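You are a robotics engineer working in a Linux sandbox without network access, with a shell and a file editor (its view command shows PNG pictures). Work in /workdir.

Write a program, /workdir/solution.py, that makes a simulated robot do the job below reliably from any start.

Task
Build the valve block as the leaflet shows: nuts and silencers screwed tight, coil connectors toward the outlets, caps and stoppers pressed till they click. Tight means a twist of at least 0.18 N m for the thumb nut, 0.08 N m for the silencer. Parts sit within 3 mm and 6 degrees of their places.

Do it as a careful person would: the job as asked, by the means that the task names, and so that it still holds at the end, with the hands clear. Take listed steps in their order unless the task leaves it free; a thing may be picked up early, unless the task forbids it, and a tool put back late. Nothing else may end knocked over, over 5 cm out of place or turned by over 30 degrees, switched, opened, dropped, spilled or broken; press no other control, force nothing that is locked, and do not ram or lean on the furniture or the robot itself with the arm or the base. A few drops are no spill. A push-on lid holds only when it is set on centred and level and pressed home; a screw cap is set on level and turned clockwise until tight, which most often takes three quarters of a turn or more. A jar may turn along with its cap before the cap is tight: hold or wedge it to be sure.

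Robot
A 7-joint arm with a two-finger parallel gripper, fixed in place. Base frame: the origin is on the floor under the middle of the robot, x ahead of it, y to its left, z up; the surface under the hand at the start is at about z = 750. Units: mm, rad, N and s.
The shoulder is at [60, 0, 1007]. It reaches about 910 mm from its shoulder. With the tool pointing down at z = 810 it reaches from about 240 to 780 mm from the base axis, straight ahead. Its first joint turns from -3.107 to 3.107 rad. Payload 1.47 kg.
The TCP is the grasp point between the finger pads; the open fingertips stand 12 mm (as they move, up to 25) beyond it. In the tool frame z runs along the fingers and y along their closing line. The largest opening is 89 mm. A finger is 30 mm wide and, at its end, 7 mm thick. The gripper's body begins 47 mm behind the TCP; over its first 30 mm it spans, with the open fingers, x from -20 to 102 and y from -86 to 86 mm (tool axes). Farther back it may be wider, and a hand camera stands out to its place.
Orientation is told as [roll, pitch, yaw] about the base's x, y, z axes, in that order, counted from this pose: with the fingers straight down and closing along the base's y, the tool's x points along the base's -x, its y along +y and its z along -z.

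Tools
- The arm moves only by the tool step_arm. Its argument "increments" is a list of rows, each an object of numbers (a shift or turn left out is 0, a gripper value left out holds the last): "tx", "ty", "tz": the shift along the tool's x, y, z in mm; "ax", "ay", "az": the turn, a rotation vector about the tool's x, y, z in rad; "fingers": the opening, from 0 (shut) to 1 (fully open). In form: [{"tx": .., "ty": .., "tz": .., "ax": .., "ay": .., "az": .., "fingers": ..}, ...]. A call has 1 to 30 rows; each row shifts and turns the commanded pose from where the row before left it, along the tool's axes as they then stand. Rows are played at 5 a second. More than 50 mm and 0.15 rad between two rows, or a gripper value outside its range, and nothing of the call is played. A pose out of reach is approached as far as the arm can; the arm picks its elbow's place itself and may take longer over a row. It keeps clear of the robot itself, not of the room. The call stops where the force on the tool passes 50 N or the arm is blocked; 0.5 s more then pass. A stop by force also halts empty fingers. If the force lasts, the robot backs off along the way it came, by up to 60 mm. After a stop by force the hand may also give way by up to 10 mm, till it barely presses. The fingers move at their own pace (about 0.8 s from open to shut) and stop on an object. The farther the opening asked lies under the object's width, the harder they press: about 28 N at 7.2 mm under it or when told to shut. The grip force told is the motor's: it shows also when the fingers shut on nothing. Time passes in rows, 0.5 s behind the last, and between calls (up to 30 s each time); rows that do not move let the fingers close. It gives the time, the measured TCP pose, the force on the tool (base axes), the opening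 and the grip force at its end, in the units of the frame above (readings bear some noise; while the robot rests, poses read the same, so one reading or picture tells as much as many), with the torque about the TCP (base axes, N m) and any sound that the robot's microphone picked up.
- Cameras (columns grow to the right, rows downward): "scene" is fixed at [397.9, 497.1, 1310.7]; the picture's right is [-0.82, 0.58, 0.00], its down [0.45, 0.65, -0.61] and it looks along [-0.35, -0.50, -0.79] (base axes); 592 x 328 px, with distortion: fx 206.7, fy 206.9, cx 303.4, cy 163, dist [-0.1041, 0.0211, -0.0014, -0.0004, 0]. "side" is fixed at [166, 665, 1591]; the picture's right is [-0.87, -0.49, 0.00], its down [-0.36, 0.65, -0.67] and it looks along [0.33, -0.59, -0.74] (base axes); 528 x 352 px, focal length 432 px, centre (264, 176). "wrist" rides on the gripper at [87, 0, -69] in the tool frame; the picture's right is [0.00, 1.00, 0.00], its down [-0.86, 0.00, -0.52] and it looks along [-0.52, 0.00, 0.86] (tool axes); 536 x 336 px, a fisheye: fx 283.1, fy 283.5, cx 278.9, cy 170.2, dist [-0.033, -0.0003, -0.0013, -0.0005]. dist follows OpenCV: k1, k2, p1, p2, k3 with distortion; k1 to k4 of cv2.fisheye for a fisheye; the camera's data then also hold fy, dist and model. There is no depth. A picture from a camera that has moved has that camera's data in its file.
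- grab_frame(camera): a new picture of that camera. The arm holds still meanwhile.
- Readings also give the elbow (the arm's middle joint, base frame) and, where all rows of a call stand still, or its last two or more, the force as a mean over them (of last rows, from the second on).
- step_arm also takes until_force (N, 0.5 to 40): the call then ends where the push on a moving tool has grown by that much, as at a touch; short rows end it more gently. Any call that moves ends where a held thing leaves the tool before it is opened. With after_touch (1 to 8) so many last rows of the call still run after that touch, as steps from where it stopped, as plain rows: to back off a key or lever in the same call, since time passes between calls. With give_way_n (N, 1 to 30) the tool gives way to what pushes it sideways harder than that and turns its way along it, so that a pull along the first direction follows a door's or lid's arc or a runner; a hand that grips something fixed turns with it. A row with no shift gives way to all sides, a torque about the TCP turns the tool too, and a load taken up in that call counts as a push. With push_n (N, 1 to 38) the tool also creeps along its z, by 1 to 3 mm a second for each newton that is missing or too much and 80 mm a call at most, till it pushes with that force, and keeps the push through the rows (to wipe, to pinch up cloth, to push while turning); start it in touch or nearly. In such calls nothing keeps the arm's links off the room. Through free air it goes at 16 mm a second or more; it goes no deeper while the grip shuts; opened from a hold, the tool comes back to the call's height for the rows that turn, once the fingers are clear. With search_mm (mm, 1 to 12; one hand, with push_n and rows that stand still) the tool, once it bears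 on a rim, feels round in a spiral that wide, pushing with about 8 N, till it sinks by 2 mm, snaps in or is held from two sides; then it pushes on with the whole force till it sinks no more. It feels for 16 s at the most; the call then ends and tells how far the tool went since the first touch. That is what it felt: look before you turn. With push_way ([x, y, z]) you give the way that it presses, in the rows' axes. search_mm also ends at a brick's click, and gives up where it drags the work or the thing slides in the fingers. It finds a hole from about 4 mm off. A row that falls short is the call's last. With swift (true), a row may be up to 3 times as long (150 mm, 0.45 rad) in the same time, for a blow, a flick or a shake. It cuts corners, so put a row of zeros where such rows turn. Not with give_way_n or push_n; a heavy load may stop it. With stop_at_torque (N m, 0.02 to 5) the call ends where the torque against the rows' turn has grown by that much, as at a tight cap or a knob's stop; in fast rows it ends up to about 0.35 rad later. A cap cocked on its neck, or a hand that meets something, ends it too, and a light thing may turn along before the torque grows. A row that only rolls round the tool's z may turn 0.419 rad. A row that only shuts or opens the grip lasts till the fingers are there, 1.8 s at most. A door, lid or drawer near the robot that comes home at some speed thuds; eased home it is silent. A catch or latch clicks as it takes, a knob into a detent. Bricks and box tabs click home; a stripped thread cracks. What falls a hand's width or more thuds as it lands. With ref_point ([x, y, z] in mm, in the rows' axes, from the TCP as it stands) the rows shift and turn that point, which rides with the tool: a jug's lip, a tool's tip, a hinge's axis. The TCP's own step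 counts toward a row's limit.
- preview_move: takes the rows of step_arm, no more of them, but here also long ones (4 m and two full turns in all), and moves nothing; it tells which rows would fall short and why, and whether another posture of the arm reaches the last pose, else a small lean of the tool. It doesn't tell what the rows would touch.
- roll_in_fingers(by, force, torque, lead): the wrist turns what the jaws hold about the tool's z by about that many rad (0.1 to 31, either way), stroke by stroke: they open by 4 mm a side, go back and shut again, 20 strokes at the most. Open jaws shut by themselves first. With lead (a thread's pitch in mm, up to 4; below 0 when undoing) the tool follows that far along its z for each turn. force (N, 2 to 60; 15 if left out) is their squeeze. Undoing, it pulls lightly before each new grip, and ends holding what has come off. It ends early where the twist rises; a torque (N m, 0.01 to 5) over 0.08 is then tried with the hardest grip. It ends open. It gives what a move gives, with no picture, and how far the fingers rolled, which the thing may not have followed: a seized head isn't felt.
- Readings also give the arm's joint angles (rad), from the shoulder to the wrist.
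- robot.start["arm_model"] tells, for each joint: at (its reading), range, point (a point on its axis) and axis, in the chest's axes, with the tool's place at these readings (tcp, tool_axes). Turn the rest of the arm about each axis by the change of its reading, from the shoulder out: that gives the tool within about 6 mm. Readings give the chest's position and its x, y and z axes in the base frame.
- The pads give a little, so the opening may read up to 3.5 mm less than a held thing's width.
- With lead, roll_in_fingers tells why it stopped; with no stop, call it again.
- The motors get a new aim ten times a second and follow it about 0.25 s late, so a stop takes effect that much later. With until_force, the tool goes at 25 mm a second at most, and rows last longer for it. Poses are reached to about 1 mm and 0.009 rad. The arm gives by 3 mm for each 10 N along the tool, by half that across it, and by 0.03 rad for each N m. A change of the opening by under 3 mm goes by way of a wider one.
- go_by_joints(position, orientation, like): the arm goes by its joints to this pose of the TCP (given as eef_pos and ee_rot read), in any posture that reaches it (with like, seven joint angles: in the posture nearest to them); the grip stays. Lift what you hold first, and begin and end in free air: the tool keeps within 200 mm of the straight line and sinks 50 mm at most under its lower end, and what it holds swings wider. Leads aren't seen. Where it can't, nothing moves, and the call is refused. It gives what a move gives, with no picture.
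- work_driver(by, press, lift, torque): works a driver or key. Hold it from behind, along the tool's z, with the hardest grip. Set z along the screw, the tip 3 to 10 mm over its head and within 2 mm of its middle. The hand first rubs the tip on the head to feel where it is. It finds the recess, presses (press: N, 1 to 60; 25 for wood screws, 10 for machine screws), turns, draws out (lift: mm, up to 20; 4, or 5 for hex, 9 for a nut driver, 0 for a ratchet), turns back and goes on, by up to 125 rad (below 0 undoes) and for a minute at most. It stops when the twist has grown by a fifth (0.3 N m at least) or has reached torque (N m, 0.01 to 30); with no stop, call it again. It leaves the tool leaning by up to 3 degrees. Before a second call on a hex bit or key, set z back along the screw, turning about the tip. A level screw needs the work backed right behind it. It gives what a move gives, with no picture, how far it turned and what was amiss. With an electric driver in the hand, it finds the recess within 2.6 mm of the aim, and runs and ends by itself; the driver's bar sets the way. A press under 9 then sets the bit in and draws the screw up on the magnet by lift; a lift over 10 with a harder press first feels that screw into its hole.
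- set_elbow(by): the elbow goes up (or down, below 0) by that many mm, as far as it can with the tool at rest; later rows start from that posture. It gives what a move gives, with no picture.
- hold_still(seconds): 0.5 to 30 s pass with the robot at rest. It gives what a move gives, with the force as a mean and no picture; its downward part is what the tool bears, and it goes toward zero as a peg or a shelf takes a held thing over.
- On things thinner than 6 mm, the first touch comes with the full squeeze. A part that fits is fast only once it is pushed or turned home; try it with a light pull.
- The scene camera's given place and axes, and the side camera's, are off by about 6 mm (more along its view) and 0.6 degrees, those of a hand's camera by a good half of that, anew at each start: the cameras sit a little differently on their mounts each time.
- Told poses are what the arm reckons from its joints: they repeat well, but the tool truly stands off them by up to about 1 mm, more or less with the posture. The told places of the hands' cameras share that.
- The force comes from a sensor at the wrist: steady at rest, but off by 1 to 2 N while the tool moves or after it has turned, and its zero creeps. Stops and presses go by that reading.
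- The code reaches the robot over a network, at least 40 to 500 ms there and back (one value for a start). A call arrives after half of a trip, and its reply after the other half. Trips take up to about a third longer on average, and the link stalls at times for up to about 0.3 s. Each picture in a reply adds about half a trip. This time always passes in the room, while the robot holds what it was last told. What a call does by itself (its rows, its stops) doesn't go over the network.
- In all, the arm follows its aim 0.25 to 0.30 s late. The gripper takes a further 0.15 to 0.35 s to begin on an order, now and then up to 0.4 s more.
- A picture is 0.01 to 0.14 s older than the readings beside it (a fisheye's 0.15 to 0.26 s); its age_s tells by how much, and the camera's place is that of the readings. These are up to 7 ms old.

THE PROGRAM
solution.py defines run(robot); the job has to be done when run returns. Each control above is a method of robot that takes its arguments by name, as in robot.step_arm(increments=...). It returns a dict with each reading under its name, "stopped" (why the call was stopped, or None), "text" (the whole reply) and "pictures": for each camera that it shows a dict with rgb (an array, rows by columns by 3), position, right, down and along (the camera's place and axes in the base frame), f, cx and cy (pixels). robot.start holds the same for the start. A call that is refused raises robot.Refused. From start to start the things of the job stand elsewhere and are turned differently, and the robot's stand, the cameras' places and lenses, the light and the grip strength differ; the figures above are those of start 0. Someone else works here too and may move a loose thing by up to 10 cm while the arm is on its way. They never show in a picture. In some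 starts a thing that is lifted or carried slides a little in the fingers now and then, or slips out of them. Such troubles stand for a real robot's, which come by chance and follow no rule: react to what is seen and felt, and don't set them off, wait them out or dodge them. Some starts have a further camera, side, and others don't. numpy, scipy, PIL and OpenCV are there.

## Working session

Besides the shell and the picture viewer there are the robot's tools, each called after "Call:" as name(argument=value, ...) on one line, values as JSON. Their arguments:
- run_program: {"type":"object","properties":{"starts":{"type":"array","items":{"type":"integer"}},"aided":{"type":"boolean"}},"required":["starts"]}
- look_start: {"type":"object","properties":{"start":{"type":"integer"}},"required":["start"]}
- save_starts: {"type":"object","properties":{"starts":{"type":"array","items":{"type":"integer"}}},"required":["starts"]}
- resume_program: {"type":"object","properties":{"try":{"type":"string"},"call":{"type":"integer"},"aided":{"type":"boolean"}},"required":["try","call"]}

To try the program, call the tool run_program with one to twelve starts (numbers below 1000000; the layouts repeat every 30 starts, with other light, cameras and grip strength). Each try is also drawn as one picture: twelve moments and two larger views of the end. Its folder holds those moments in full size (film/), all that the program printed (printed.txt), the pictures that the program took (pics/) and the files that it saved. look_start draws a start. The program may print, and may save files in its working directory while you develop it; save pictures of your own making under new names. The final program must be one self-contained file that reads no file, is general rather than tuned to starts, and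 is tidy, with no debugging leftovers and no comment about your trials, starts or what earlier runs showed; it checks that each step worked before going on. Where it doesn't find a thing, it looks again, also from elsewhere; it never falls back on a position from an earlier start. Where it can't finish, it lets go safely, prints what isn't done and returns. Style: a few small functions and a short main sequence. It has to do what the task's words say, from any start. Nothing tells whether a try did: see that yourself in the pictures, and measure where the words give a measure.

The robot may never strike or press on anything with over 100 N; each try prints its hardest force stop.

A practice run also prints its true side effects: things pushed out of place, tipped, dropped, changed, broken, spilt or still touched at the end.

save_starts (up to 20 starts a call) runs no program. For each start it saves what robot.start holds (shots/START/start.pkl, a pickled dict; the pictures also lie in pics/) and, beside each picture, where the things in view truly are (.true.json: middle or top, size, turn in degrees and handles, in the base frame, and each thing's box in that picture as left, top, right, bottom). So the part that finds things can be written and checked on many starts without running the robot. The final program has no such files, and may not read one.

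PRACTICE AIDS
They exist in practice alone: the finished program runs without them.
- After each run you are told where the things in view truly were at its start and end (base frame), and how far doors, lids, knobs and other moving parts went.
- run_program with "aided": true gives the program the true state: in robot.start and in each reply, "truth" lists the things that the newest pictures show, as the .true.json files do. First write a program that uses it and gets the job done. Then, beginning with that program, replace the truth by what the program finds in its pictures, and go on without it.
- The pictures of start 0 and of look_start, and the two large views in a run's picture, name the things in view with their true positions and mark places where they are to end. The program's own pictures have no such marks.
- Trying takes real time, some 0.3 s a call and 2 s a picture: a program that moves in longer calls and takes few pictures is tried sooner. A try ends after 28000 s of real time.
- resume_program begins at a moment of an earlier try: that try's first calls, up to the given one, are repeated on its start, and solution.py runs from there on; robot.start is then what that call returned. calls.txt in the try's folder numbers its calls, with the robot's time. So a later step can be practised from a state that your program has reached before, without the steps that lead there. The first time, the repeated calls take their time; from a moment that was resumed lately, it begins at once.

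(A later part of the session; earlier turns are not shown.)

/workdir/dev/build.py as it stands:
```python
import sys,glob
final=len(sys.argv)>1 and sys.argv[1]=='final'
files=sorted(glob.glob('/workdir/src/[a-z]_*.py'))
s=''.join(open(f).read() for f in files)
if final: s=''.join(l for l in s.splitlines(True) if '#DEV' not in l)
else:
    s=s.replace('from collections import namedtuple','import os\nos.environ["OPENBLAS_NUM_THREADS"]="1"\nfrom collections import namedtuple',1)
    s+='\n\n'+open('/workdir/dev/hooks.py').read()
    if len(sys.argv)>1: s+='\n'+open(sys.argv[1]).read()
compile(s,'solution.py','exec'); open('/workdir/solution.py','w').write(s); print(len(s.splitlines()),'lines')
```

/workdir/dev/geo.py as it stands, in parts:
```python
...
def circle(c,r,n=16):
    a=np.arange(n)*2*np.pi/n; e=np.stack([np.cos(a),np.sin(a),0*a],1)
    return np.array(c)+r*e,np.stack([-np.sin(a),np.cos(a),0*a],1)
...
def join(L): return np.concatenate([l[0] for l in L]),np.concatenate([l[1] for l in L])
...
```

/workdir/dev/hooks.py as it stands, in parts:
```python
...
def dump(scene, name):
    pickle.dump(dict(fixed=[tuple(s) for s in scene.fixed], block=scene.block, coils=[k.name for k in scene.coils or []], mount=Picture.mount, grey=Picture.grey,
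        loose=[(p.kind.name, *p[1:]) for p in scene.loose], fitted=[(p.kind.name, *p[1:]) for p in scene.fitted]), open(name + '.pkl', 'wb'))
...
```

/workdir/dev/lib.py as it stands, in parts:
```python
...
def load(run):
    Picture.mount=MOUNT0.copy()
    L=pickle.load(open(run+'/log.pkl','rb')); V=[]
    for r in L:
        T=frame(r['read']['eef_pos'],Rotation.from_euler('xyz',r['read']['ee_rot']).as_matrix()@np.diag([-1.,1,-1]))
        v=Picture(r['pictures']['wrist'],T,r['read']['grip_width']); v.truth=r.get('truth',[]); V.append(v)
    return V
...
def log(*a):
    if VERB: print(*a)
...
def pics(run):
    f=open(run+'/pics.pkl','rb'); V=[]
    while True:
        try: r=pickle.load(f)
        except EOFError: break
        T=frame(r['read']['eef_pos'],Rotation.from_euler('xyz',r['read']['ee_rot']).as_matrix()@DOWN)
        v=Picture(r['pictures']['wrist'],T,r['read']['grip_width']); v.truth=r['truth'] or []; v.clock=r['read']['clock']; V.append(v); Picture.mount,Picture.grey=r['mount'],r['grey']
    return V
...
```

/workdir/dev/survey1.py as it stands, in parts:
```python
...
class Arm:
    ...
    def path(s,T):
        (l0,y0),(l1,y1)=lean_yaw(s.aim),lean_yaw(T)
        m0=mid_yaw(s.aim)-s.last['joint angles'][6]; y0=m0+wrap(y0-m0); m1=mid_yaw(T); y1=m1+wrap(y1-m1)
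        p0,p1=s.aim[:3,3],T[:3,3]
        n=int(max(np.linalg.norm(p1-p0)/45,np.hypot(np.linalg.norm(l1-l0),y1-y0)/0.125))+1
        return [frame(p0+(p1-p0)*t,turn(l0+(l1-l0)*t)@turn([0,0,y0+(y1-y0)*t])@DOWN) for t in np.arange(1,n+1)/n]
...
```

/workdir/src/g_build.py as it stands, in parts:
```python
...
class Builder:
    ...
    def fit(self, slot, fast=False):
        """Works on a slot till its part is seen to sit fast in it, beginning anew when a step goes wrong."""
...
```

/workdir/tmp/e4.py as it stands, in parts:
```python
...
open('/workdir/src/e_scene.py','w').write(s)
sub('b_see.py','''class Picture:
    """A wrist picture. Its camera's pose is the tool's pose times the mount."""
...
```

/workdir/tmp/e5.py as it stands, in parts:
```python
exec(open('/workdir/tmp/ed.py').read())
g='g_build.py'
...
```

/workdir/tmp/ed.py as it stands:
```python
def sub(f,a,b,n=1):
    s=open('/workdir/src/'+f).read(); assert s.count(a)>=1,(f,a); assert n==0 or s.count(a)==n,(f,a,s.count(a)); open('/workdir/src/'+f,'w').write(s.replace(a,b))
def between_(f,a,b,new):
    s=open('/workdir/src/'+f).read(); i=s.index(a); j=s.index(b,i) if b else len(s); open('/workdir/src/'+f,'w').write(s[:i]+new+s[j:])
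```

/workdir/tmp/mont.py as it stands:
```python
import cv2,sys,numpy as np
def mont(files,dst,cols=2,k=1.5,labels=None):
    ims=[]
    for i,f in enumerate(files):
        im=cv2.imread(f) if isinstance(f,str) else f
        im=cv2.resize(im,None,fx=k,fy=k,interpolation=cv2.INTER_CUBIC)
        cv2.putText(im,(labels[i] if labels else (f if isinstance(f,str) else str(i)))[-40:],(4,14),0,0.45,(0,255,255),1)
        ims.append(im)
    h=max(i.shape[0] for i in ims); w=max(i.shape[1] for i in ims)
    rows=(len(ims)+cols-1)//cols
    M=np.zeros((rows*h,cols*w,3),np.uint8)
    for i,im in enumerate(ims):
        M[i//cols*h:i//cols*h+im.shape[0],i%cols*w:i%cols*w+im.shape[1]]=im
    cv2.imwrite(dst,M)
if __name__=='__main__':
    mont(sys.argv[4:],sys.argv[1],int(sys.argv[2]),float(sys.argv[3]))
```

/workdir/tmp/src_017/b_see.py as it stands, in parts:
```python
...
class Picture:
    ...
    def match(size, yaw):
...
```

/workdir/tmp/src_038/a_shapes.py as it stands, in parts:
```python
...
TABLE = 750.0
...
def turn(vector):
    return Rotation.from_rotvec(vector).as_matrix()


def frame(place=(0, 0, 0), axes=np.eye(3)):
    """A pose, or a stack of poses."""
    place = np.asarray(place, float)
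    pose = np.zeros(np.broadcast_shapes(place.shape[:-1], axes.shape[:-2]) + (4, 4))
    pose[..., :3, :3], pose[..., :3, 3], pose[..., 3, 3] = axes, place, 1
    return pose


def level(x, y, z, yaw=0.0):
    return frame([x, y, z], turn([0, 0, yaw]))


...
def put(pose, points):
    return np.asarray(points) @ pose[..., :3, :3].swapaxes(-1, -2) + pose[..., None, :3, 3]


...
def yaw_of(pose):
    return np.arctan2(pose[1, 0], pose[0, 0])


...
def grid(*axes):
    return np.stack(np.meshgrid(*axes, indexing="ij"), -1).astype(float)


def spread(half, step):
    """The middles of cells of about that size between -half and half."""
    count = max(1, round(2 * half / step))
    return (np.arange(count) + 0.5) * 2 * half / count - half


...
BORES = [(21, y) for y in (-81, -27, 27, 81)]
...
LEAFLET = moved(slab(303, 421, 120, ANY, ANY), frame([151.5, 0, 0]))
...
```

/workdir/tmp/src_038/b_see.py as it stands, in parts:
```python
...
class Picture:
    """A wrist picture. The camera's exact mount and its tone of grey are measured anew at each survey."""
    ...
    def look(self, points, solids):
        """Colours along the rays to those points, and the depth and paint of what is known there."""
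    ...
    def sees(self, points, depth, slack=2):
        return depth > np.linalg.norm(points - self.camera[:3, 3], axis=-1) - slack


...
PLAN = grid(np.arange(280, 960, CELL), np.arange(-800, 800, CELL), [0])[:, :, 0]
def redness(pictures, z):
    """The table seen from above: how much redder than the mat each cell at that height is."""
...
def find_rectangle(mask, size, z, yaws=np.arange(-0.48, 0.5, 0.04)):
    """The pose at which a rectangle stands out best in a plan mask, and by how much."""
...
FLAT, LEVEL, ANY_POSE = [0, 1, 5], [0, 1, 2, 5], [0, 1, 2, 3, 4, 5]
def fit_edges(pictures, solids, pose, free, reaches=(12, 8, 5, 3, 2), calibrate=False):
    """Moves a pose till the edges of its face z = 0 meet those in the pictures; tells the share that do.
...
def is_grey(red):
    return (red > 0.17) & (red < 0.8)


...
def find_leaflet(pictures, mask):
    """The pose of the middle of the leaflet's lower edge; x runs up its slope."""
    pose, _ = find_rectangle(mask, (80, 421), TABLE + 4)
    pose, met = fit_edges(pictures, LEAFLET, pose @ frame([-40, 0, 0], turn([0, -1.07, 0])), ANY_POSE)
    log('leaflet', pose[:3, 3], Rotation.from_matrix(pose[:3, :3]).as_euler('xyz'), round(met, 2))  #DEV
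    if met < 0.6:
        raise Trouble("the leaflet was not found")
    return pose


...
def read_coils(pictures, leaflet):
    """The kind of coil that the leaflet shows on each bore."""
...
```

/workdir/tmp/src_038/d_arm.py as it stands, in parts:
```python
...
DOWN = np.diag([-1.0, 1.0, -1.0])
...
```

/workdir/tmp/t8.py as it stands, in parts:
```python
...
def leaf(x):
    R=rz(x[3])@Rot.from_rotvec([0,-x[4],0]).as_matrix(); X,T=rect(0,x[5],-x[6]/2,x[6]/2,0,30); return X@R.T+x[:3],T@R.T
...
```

View /workdir/tmp/l235.png

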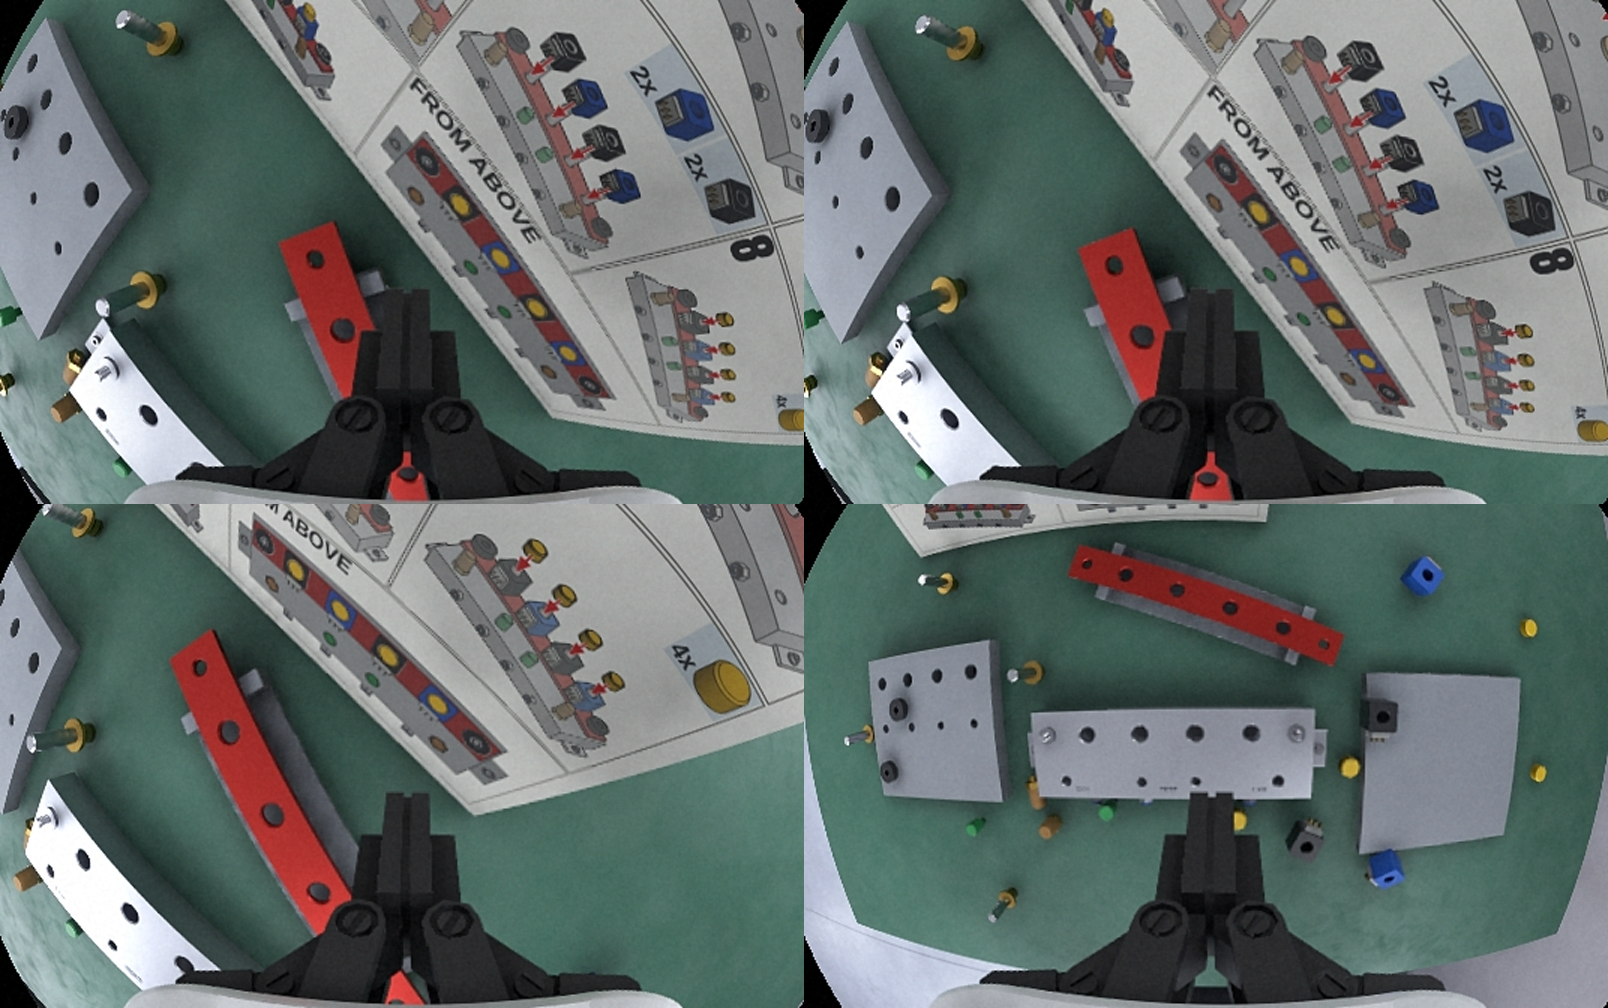

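```bash
cd /workdir; grep -n "coil reading.*nan" runs/0[23]*/log.txt | cut -d: -f1 | uniq -c | tr '\n' ' '; echo; for r in $(grep -l "coil reading.*nan" runs/0[23]*/log.txt); do echo $r $(grep -h "leaflet \[" $r | sed 's/.*leaflet//' | tr '\n' '|'); done
cat > tmp/leaf_cache.py <<'E'
exec(open('/workdir/dev/lib.py').read())
import re
out={}
for run in sorted(glob.glob('/workdir/runs/0[23][0-9]_*')):
    if not os.path.exists(run+'/pics.pkl') or not os.path.exists(run+'/log.txt'): continue
    L=open(run+'/log.txt').read().split('\n'); last=-1; first=0; sur=[]
    for l in L:
        m=re.match(r'   \. picture (\d+)',l)
        if m: last=int(m.group(1))
        m=re.match(r'\[\d+\] block \[(.*?)\] (\S+)',l)
        if m: sur.append([first,last,level(*np.array(m.group(1).split(),float),float(m.group(2)))])
        m=re.match(r'\[\d+\] leaflet \[(.*?)\] \[(.*?)\]',l)
        if m: sur[-1].append(frame(np.array(m.group(1).split(),float),Rotation.from_euler('xyz',np.array(m.group(2).split(),float)).as_matrix()))
        if 'coil reading' in l: first=last+1; sur[-1].append(l)
    if not sur: continue
    f=open(run+'/pics.pkl','rb'); R=[]
    for i in range(sur[-1][1]+2):
        try: R.append(pickle.load(f))
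        except EOFError: break
    for k,s in enumerate(sur):
        if len(s)==5: out[os.path.basename(run)+f'.{k}']=dict(raw=R[s[0]:s[1]+2],block=s[2],leaflet=s[3],line=s[4],final=sur[-1][3])
pickle.dump(out,open('/workdir/tmp/leaf.pkl','wb')); print(len(out))
E
python3 tmp/leaf_cache.py
cat > tmp/leaf_lib.py <<'E'
exec(open('/workdir/dev/lib.py').read())
D=pickle.load(open('/workdir/tmp/leaf.pkl','rb'))
def views(d):
    Picture.mount,Picture.grey=d['raw'][-1]['mount'],d['raw'][-1]['grey']
    return [Picture(r['pictures']['wrist'],frame(r['read']['eef_pos'],Rotation.from_euler('xyz',r['read']['ee_rot']).as_matrix()@DOWN),r['read']['grip_width']) for r in d['raw']]
E
python3 - <<'E'
exec(open('/workdir/tmp/leaf_lib.py').read())
keys=[k for k in D if 'nan' in D[k]['line']][:9]+[k for k in D if 'nan' not in D[k]['line']][-5:]; ims=[]
for k in keys:
    d=D[k]; V=views(d)[:-1]; pose=d['leaflet']
    P=put(pose,grid(np.arange(200,-20,-1.),np.arange(400,-400,-1.),[0])[:,:,0]); Ls=[]
    for v in V:
        c,dep,_=v.look(P,[]); Ls.append(np.where(v.sees(P,dep)[...,None],c,np.nan))
    im=np.nan_to_num(np.nanmedian(Ls,0))[...,::-1].astype(np.uint8).copy()
    for _,y in BORES: cv2.circle(im,(int(400-(0.57*y-101.5)),int(200-61.2)),9,(255,0,255),1)
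    cv2.rectangle(im,(190,0),(610,200),(255,0,255),1); cv2.putText(im,k,(5,20),0,0.6,(255,255,255),1); ims.append(im)
cv2.imwrite('/workdir/tmp/leaf.png',np.vstack([np.hstack(ims[i:i+2]) for i in range(0,14,2)]))
E
```

```text
      1 runs/023_start174/log.txt       1 runs/032_start231/log.txt       2 runs/037_start163/log.txt       1 runs/037_start174/log.txt       2 runs/038_start234/log.txt       3 runs/038_start235/log.txt       1 runs/038_start238/log.txt       1 runs/038_start244/log.txt 
runs/023_start174/log.txt [782.91 -55.78 752.21] [-0.01 -1.07 -0.24] 0.81| [775.91 -84.22 751.88] [-0.01 -1.07 -0.24] 0.99|
runs/032_start231/log.txt [844.2 -85.63 750.63] [ 0. -1.14 -0.06] 0.76| [845.38 -44.12 752.38] [ 0.01 -1.07 -0.06] 0.9|
runs/037_start163/log.txt [765.11 63.09 751.83] [-0.01 -1.08 -0.02] 0.79| [766.35 72.63 750.99] [-0. -1.28 -0.02] 0.79| [765.03 45.61 751.8 ] [ 0. -1.1 -0.03] 0.92|
runs/037_start174/log.txt [782.84 -55.79 752.29] [-0. -1.07 -0.24] 0.81| [775.57 -84.34 752.49] [-0.01 -1.06 -0.24] 0.99|
runs/038_start234/log.txt [783.56 -56.06 752. ] [-0.01 -1.09 -0.24] 0.81| [783.47 -56.48 751.95] [-0. -1.1 -0.24] 0.79| [776.44 -84.56 752.23] [ 0. -1.07 -0.24] 0.98|
runs/038_start235/log.txt [790.26 220.59 751.97] [-0.01 -1.18 -0.03] 0.77| [790.3 221.49 752.32] [ 0. -1.1 -0.03] 0.81| [787.87 122.09 751.42] [ 0. -1.07 -0.03] 0.73|
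runs/038_start238/log.txt [ 824.54 -120.9 752.06] [ 0. -1.1 -0.01] 0.74| [824.69 -79.69 753.06] [ 0. -1.07 -0.01] 0.98|
runs/038_start244/log.txt [ 750. -120.54 752.88] [-0. -1.07 0. ] 0.73| [ 750.81 -149.69 752.09] [-0. -1.08 0. ] 0.95|
64<stdin>:8: RuntimeWarning: All-NaN slice encountered
```

View /workdir/tmp/leaf.png

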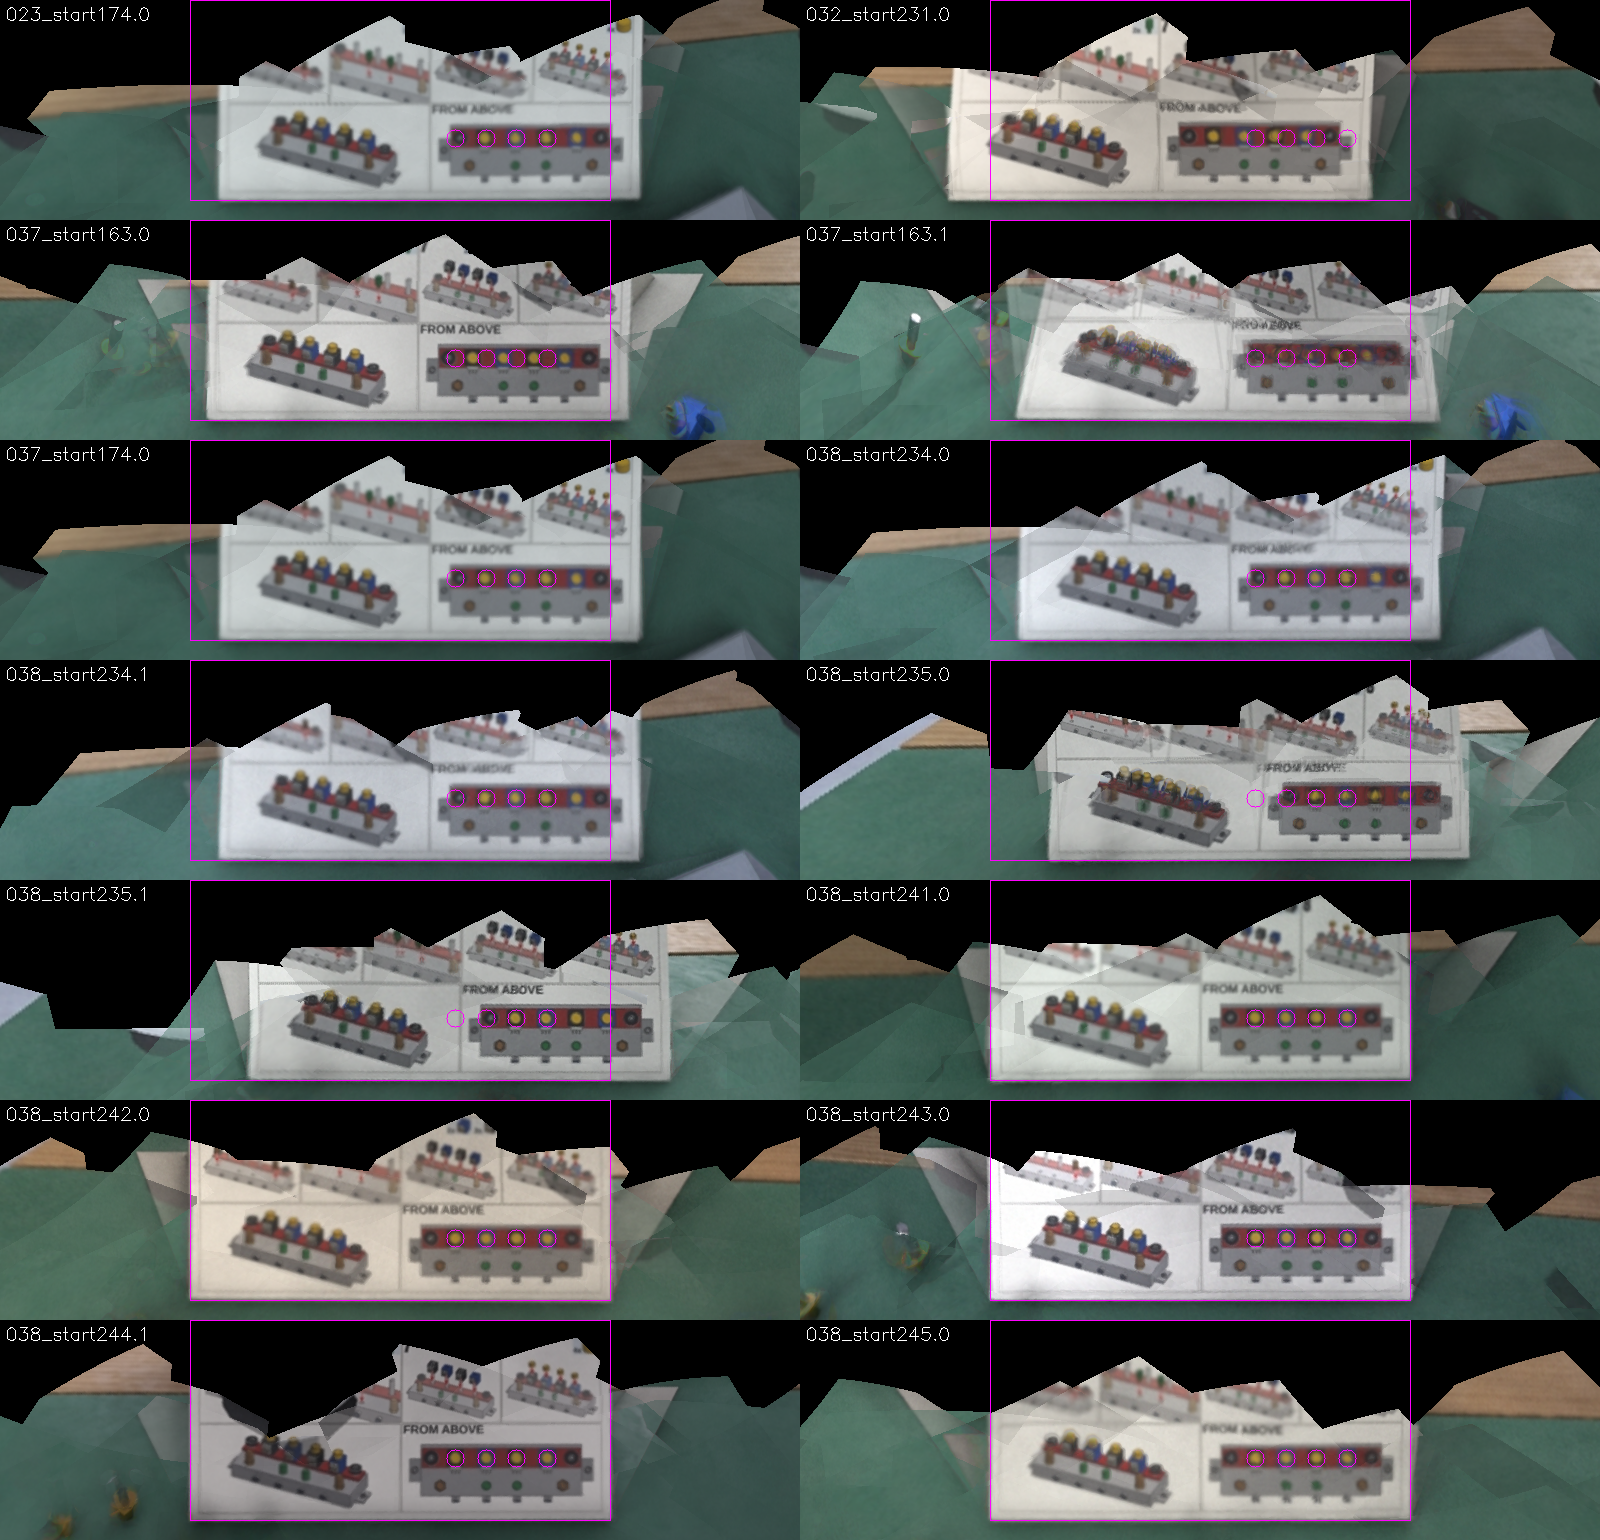

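```bash
cd /workdir; python3 - <<'E'
exec(open('/workdir/tmp/ed.py').read())
sub('b_see.py','''    pose, _ = find_rectangle(mask, (80, 421), TABLE + 4)
    pose, met = fit_edges(pictures, LEAFLET, pose @ frame([-40, 0, 0], turn([0, -1.07, 0])), ANY_POSE)
''','''    slope, (pose, _) = turn([0, -1.07, 0]), find_rectangle(mask, (80, 421), TABLE + 4)
    pose, _ = fit_edges(pictures, LEAFLET, pose @ frame([-40, 0, 0], slope), ANY_POSE)
    slid = level(*pose[:2, 3], TABLE + 2, yaw_of(pose @ frame(axes=slope.T))) @ frame(axes=slope)
    slid = slid @ frame(grid([0], spread(150, 12), [0]).reshape(-1, 3))  # seen from above, its ends are blurred
    pose, met = max((fit_edges(pictures, LEAFLET, start, ANY_POSE, (8, 5, 3, 2)) for start in slid), key=lambda f: f[1])
''')
E
cat > tmp/leaf_test.py <<'E'
exec(open('/workdir/tmp/leaf_lib.py').read())
lines=[]
def log(*a): lines.append(a)
for k in list(D)[int(sys.argv[1])::2]:
    d=D[k]; V=views(d); P=V[:-1]; t=time.time(); lines.clear()
    ahead,aside,_=np.moveaxis(put(np.linalg.inv(d['block']),PLAN),-1,0)
    try:
        pose=find_leaflet(P,is_grey(redness(P,TABLE+4))&(ahead>150)&(abs(aside)<380)); t=time.time()-t
        c=''.join(x.name[2] for x in read_coils(P,pose))
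    except Trouble as e: c=str(e)
    print(k,lines[0][1],lines[0][2][1].round(2),lines[0][3],'shift',(pose[1,3]-d['leaflet'][1,3]).round(),lines[-1][1],c,f'{t:.1f}s',flush=True)
E
(python3 tmp/leaf_test.py 0 > tmp/q1.txt 2>&1 & python3 tmp/leaf_test.py 1 > tmp/q2.txt 2>&1; wait); sort tmp/q1.txt tmp/q2.txt
```

```text
023_start136.0 [784.75  81.6  750.86] -1.06 0.96 shift -0.0 [ 0.22 -0.07  0.25 -0.07] uaua 8.4s
023_start165.0 [803.33 -23.49 751.98] -1.07 0.98 shift -0.0 [ 0.21 -0.08  0.24 -0.08] uaua 7.8s
023_start166.0 [787.12  82.37 752.21] -1.09 0.96 shift -8.0 [ 0.23 -0.07  0.25 -0.06] uaua 7.7s
023_start169.0 [775.62  26.42 752.6 ] -1.08 0.94 shift -11.0 [ 0.27 -0.06  0.35 -0.05] uaua 8.4s
023_start172.0 [811.54 -12.99 751.57] -1.09 0.93 shift 0.0 [ 0.24 -0.08  0.25 -0.08] uaua 8.0s
023_start173.0 [ 800.97 -108.78  751.91] -1.09 0.95 shift 0.0 [ 0.26 -0.08  0.25 -0.09] uaua 7.9s
023_start174.0 [775.52 -84.3  752.71] -1.06 0.99 shift -29.0 [ 0.21 -0.1   0.21 -0.09] uaua 7.7s
023_start174.1 [775.91 -84.22 751.88] -1.07 0.99 shift -0.0 [ 0.2  -0.1   0.25 -0.09] uaua 7.4s
023_start178.0 [824.08 -79.97 752.57] -1.08 0.96 shift 0.0 [ 0.3  -0.09  0.27 -0.09] uaua 7.3s
023_start179.0 [775.26 175.76 751.92] -1.08 0.97 shift -0.0 [ 0.25 -0.08  0.23 -0.07] uaua 7.6s
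023_start183.0 [848.74  10.1  751.92] -1.07 0.98 shift -0.0 [ 0.22 -0.1   0.24 -0.09] uaua 7.5s
024_start136.0 [784.31  81.75 751.21] -1.06 0.96 shift -0.0 [ 0.21 -0.06  0.25 -0.07] uaua 7.8s
024_start185.0 [809.29  53.26 751.5 ] -1.1 0.95 shift -0.0 [ 0.33 -0.08  0.24 -0.08] uaua 7.7s
025_start185.0 [809.28  53.17 751.2 ] -1.1 0.95 shift -0.0 [ 0.33 -0.08  0.24 -0.08] uaua 7.9s
025_start201.0 [845.26 -44.04 751.6 ] -1.09 0.96 shift -0.0 [ 0.24 -0.08  0.23 -0.08] uaua 7.4s
027_start211.0 [784.73  64.67 752.07] -1.09 0.96 shift 0.0 [ 0.29 -0.06  0.34 -0.06] uaua 7.3s
027_start42.0 [826.67 -87.15 753.12] -1.06 0.96 shift 0.0 [ 0.31 -0.05  0.3  -0.05] uaua 8.0s
027_start48.0 [768.24  83.87 752.69] -1.07 0.98 shift 0.0 [ 0.32 -0.08  0.34 -0.08] uaua 7.9s
027_start50.0 [793.02 -92.9  752.22] -1.07 0.97 shift 0.0 [ 0.19 -0.09  0.24 -0.08] uaua 7.9s
032_start222.0 [826.31 -89.05 752.08] -1.07 0.94 shift 0.0 [ 0.3  -0.05  0.29 -0.05] uaua 7.9s
032_start223.0 [764.81  44.53 752.27] -1.08 0.95 shift 0.0 [ 0.28 -0.07  0.32 -0.06] uaua 7.9s
032_start224.0 [790.58  45.17 752.13] -1.09 0.96 shift -0.0 [ 0.2  -0.1   0.23 -0.09] uaua 7.4s
032_start225.0 [804.11 -22.13 752.32] -1.08 0.98 shift -0.0 [ 0.22 -0.09  0.25 -0.09] uaua 7.7s
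032_start226.0 [786.77  82.43 752.64] -1.08 0.97 shift -0.0 [ 0.18 -0.11  0.2  -0.1 ] uaua 7.4s
032_start227.0 [808.31  79.54 751.5 ] -1.11 0.96 shift 0.0 [ 0.21 -0.07  0.25 -0.07] uaua 7.5s
032_start228.0 [767.57  84.11 753.16] -1.06 0.96 shift -0.0 [ 0.28 -0.08  0.3  -0.09] uaua 7.5s
032_start229.0 [775.37  26.97 752.65] -1.06 0.99 shift -0.0 [ 0.25 -0.06  0.34 -0.05] uaua 7.4s
032_start230.0 [792.56 -93.01 752.18] -1.07 0.97 shift -0.0 [ 0.22 -0.09  0.25 -0.08] uaua 8.0s
032_start231.0 [846.46 -43.83 751.01] -1.1 0.92 shift 42.0 [ 0.2  -0.12  0.19 -0.12] uaua 8.2s
032_start231.1 [845.4  -44.11 752.36] -1.07 0.91 shift 0.0 [ 0.22 -0.12  0.22 -0.12] uaua 7.1s
032_start232.0 [811.18 -12.76 752.15] -1.08 0.97 shift 0.0 [ 0.21 -0.11  0.23 -0.1 ] uaua 7.4s
032_start233.0 [ 801.92 -108.06  751.48] -1.1 0.92 shift 0.0 [ 0.26 -0.07  0.26 -0.08] uaua 7.5s
036_start130.0 [790.7  -21.63 751.51] -1.08 0.96 shift -0.0 [ 0.22 -0.09  0.23 -0.09] uaua 7.8s
037_start123.0 [849.09  11.44 752.26] -1.07 0.97 shift -0.0 [ 0.24 -0.08  0.26 -0.07] uaua 7.7s
037_start130.0 [790.19 -21.69 752.42] -1.06 0.99 shift 0.0 [ 0.22 -0.09  0.23 -0.1 ] uaua 7.6s
037_start136.0 [784.35  81.66 751.51] -1.06 0.98 shift -0.0 [ 0.22 -0.06  0.26 -0.06] uaua 8.3s
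037_start140.0 [793.23 -92.55 752.26] -1.08 0.96 shift -0.0 [ 0.25 -0.05  0.28 -0.06] uaua 8.5s
037_start151.0 [784.07  65.85 752.39] -1.08 0.96 shift -0.0 [ 0.28 -0.07  0.34 -0.07] uaua 7.9s
037_start163.0 [764.34  45.5  752.37] -1.07 0.96 shift -18.0 [ 0.25 -0.07  0.32 -0.06] uaua 8.5s
037_start163.1 [764.92  46.07 752.1 ] -1.09 0.96 shift -27.0 [ 0.24 -0.07  0.33 -0.06] uaua 7.9s
037_start163.2 [765.04  45.61 751.79] -1.1 0.92 shift 0.0 [ 0.24 -0.06  0.32 -0.07] uaua 8.5s
037_start165.0 [803.42 -23.37 751.82] -1.08 0.97 shift 0.0 [ 0.22 -0.09  0.24 -0.07] uaua 8.6s
037_start174.0 [775.53 -84.26 752.72] -1.06 0.99 shift -28.0 [ 0.13 -0.1   0.21 -0.09] uaua 7.9s
037_start174.1 [775.56 -84.34 752.49] -1.06 0.99 shift -0.0 [ 0.21 -0.09  0.21 -0.09] uaua 7.5s
037_start224.0 [790.49  45.25 752.24] -1.08 0.94 shift -0.0 [ 0.21 -0.1   0.24 -0.1 ] uaua 7.5s
037_start228.0 [768.15  83.96 752.22] -1.08 0.97 shift 0.0 [ 0.27 -0.09  0.31 -0.09] uaua 7.6s
038_start234.0 [776.04 -84.33 752.66] -1.06 0.99 shift -28.0 [ 0.22 -0.1   0.21 -0.09] uaua 6.7s
038_start234.1 [776.15 -84.57 752.37] -1.07 0.99 shift -28.0 [ 0.16 -0.09  0.22 -0.09] uaua 7.6s
038_start234.2 [776.44 -84.57 752.22] -1.07 0.98 shift -0.0 [ 0.19 -0.1   0.21 -0.09] uaua 6.7s
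038_start235.0 [788.21 162.03 752.43] -1.07 0.96 shift -59.0 [ 0.34 -0.06  0.36 -0.06] uaua 7.4s
038_start235.1 [788.11 161.97 752.76] -1.08 0.96 shift -60.0 [ 0.33 -0.05  0.35 -0.05] uaua 7.6s
038_start235.2 [788.77 162.24 751.94] -1.08 0.97 shift 40.0 [ 0.3  -0.06  0.32 -0.06] uaua 7.5s
038_start236.0 [ 801.72 -237.23  752.38] -1.1 0.95 shift -0.0 [ 0.31 -0.06  0.3  -0.06] uaua 8.1s
038_start237.0 [795.44 165.21 752.32] -1.07 0.95 shift -0.0 [ 0.26 -0.07  0.33 -0.06] uaua 8.0s
038_start238.0 [824.73 -79.56 752.45] -1.08 0.98 shift 41.0 [ 0.31 -0.07  0.28 -0.07] uaua 8.0s
038_start238.1 [824.69 -79.69 753.05] -1.07 0.98 shift 0.0 [ 0.26 -0.07  0.3  -0.07] uaua 7.5s
038_start239.0 [774.54 175.99 752.03] -1.08 0.97 shift -0.0 [ 0.23 -0.09  0.25 -0.07] uaua 8.2s
038_start240.0 [794.7   35.27 751.7 ] -1.09 0.94 shift -0.0 [ 0.25 -0.08  0.32 -0.07] uaua 7.8s
038_start241.0 [784.61  64.4  751.68] -1.08 0.98 shift -0.0 [ 0.25 -0.09  0.29 -0.09] uaua 7.5s
038_start242.0 [818.66  97.57 752.03] -1.07 0.96 shift -0.0 [ 0.22 -0.09  0.29 -0.08] uaua 7.5s
038_start243.0 [849.11  10.57 752.05] -1.08 0.96 shift 0.0 [ 0.26 -0.08  0.26 -0.08] uaua 7.8s
038_start244.0 [ 749.9  -149.79  753.19] -1.06 0.94 shift -29.0 [ 0.32 -0.08  0.34 -0.07] uaua 7.5s
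038_start244.1 [ 750.81 -149.69  752.09] -1.08 0.95 shift -0.0 [ 0.26 -0.07  0.24 -0.08] uaua 7.9s
038_start245.0 [807.49  54.12 751.01] -1.09 0.86 shift 0.0 [ 0.29 -0.11  0.19 -0.11] uaua 7.1s
```

```bash
cd /workdir; python3 - <<'E'
exec(open('/workdir/tmp/ed.py').read())
between_('b_see.py','    slope, (pose, _) =',"    log('leaflet'",'''    slope = turn([0, -1.07, 0])
    pose, _ = find_rectangle(mask, (80, 421), TABLE + 4)
    pose, _ = fit_edges(pictures, LEAFLET, pose @ frame([-40, 0, 0], slope), ANY_POSE)
    foot = level(*pose[:2, 3], TABLE + 2, yaw_of(pose @ frame(axes=slope.T)))
    slid = [foot @ frame([0, y, 0], slope) for y in spread(150, 12)]  # the mask tells little of where it ends
    pose, met = max((fit_edges(pictures, LEAFLET, p, ANY_POSE, (8, 5, 3, 2)) for p in slid), key=lambda fit: fit[1])
''')
E
for k in block slab plate; do echo -n "$k: "; grep -h "^\[[0-9]*\] $k \[" runs/0[23][0-9]*/log.txt | awk '{print $NF}' | sort -n | head -12 | tr '\n' ' '; echo; done
for f in runs/03[278]*/log.txt; do echo $(grep -c "\] block \[" $f) $(grep -c "coil reading" $f) $(grep -h "\] parts " $f | tail -1 | grep -o ": [0-9]*" | tr -d ': \n'); done | sort | uniq -c
s(){ awk -v a=$2 -v b=$3 '/^\[[0-9]+\]/{t=substr($1,2)+0; if(t>=a&&t<=b) print}' runs/038_start$1/log.txt | grep -v "preview" | cut -c1-170; }; s 237 1285 1420; grep -n "picture\|refit blue" runs/038_start237/log.txt | grep -B4 "refit blue" | tail -32 | tr '\n' ' ' | sed 's/[0-9]*:   . picture//g' | cut -c1-1500
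```

```text
block: 0.876 0.88 0.882 0.882 0.886 0.89 0.893 0.898 0.899 0.907 0.909 0.911 
slab: 0.8 0.81 0.82 0.83 0.84 0.84 0.84 0.85 0.86 0.86 0.86 0.86 
plate: 0.74 0.83 0.85 0.85 0.86 0.87 0.88 0.88 0.88 0.88 0.89 0.89 
     25 1 1 4222224
      1 1 1 4222225
      1 1 1 4522224
      3 2 2 4222224
      1 2 2 4222234
      1 3 3
      2 3 3 4222224
[1289] refit blue coil [ 598.17 -340.38  765.  ] moved [0.33 0.37 0.  ] st 0 q 0.654 
[1289] grasp blue coil cost 16.321 w 30.0 42.0 direct True lean -0.0 stretch 561.558 wind 0.066
[1294] stayed 1077.152 2193.525 
[1299] gripped 30.0 off [-0.37 -0.02  0.73]
[1305] TROUBLE the fingers do not hold the blue coil
[1311] SITS? blue coil [ 0.81 -0.24  6.54] turn 2.84 q -0.343 
[1318] SITS? blue coil [ 0.22  0.35 -4.54] turn 0.827 q -0.44 
[1318] TROUBLE redo False False
[1337] seed 3 [ 557.84 -364.75  772.  ] [('blue coil', 1265)] [('blue coil', 1456, 0.65)]
[1337] seed 3 [ 557.84 -364.75  760.  ] [('blue coil', -376)] []
[1352] refit blue coil [ 559.45 -365.76  765.  ] moved [ 0.02 -0.02  0.  ] st 2 q 0.638 
[1352] grasp blue coil cost 179.4 w 30.0 42.0 direct False lean -30.0 stretch 638.149 wind 0.779
[1356] stayed 889.12 2187.496 
[1360] gripped 30.0 off [ 0.   -0.76  0.52]
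[1364] TROUBLE the fingers do not hold the blue coil
[1368] straighten [-0.4 -0.   0.8  2.3 -0.5  0.6  1.3]
[1375] SITS? blue coil [ 0.82 -1.27 -2.3 ] turn 2.208 q -0.443 
[1382] SITS? blue coil [ 0.27 -2.28 -2.16] turn 2.769 q -0.426 
[1382] TROUBLE redo False False
[1400] seed 3 [ 551.5 -375.9  760. ] [('blue coil', 1440)] [('blue coil', 1507, 0.67)]
[1400] straighten [ 0.3  0.2 -1.   2.   0.3  1.   2.5]
 114  115  116  117 572:[1189] refit blue coil [601.16 -69.07 765.  ] moved [0.05 0.09 0.  ] st 0 q 0.625  --  130  131  132  133 634:[1289] refit blue coil [ 598.17 -340.38  765.  ] moved [0.33 0.37 0.  ] st 0 q 0.654  --  144  145  146  147 678:[1352] refit blue coil [ 559.45 -365.76  765.  ] moved [ 0.02 -0.02  0.  ] st 2 q 0.638  --  158  159  160  161 725:[1421] refit blue coil [ 554.64 -379.49  765.  ] moved [ 0.15 -0.05  0.  ] st 0 q 0.659  
```

```bash
cd /workdir && cat tmp/leaf_test.py && ls src dev && wc -l src/*.py
```

```text
exec(open('/workdir/tmp/leaf_lib.py').read())
lines=[]
def log(*a): lines.append(a)
for k in list(D)[int(sys.argv[1])::2]:
    d=D[k]; V=views(d); P=V[:-1]; t=time.time(); lines.clear()
    ahead,aside,_=np.moveaxis(put(np.linalg.inv(d['block']),PLAN),-1,0)
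    try:
        pose=find_leaflet(P,is_grey(redness(P,TABLE+4))&(ahead>150)&(abs(aside)<380)); t=time.time()-t
        c=''.join(x.name[2] for x in read_coils(P,pose))
    except Trouble as e: c=str(e)
    print(k,lines[0][1],lines[0][2][1].round(2),lines[0][3],'shift',(pose[1,3]-d['leaflet'][1,3]).round(),lines[-1][1],c,f'{t:.1f}s',flush=True)
dev:
base0.py
base1.py
build.py
geo.py
hooks.py
lib.py
m_survey.py
survey0.py
survey1.py
v.sh

src:
a_shapes.py
b_see.py
c_parts.py
d_arm.py
e_scene.py
f_grasp.py
g_build.py
z_run.py
  276 src/a_shapes.py
  256 src/b_see.py
  294 src/c_parts.py
  212 src/d_arm.py
  180 src/e_scene.py
  161 src/f_grasp.py
  278 src/g_build.py
   18 src/z_run.py
 1675 total
```

```bash
cd /workdir && python3 dev/build.py && cat tmp/leaf_lib.py && (timeout 100 python3 tmp/leaf_test.py 0 | head -5)
```

```text
1709 lines
exec(open('/workdir/dev/lib.py').read())
D=pickle.load(open('/workdir/tmp/leaf.pkl','rb'))
def views(d):
    Picture.mount,Picture.grey=d['raw'][-1]['mount'],d['raw'][-1]['grey']
    return [Picture(r['pictures']['wrist'],frame(r['read']['eef_pos'],Rotation.from_euler('xyz',r['read']['ee_rot']).as_matrix()@DOWN),r['read']['grip_width']) for r in d['raw']]
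023_start136.0 [784.75  81.6  750.86] -1.06 0.96 shift -0.0 [ 0.22 -0.07  0.25 -0.07] uaua 7.4s
023_start166.0 [787.12  82.37 752.21] -1.09 0.96 shift -8.0 [ 0.23 -0.07  0.25 -0.06] uaua 7.0s
023_start172.0 [811.54 -12.99 751.57] -1.09 0.93 shift 0.0 [ 0.24 -0.08  0.25 -0.08] uaua 6.7s
023_start174.0 [775.52 -84.3  752.71] -1.06 0.99 shift -29.0 [ 0.21 -0.1   0.21 -0.09] uaua 7.1s
023_start178.0 [824.08 -79.97 752.57] -1.08 0.96 shift 0.0 [ 0.3  -0.09  0.27 -0.09] uaua 6.6sTraceback (most recent call last):
  File "/workdir/tmp/leaf_test.py", line 11, in <module>
    print(k,lines[0][1],lines[0][2][1].round(2),lines[0][3],'shift',(pose[1,3]-d['leaflet'][1,3]).round(),lines[-1][1],c,f'{t:.1f}s',flush=True)
    ~~~~~^^^^^^^^^^^^^^^^^^^^^^^^^^^^^^^^^^^^^^^^^^^^^^^^^^^^^^^^^^^^^^^^^^^^^^^^^^^^^^^^^^^^^^^^^^^^^^^^^^^^^^^^^^^^^^^^^^^^^^^^^^^^^^^^^^^^^^^
BrokenPipeError: [Errno 32] Broken pipe
Exception ignored on flushing sys.stdout:
BrokenPipeError: [Errno 32] Broken pipe
```

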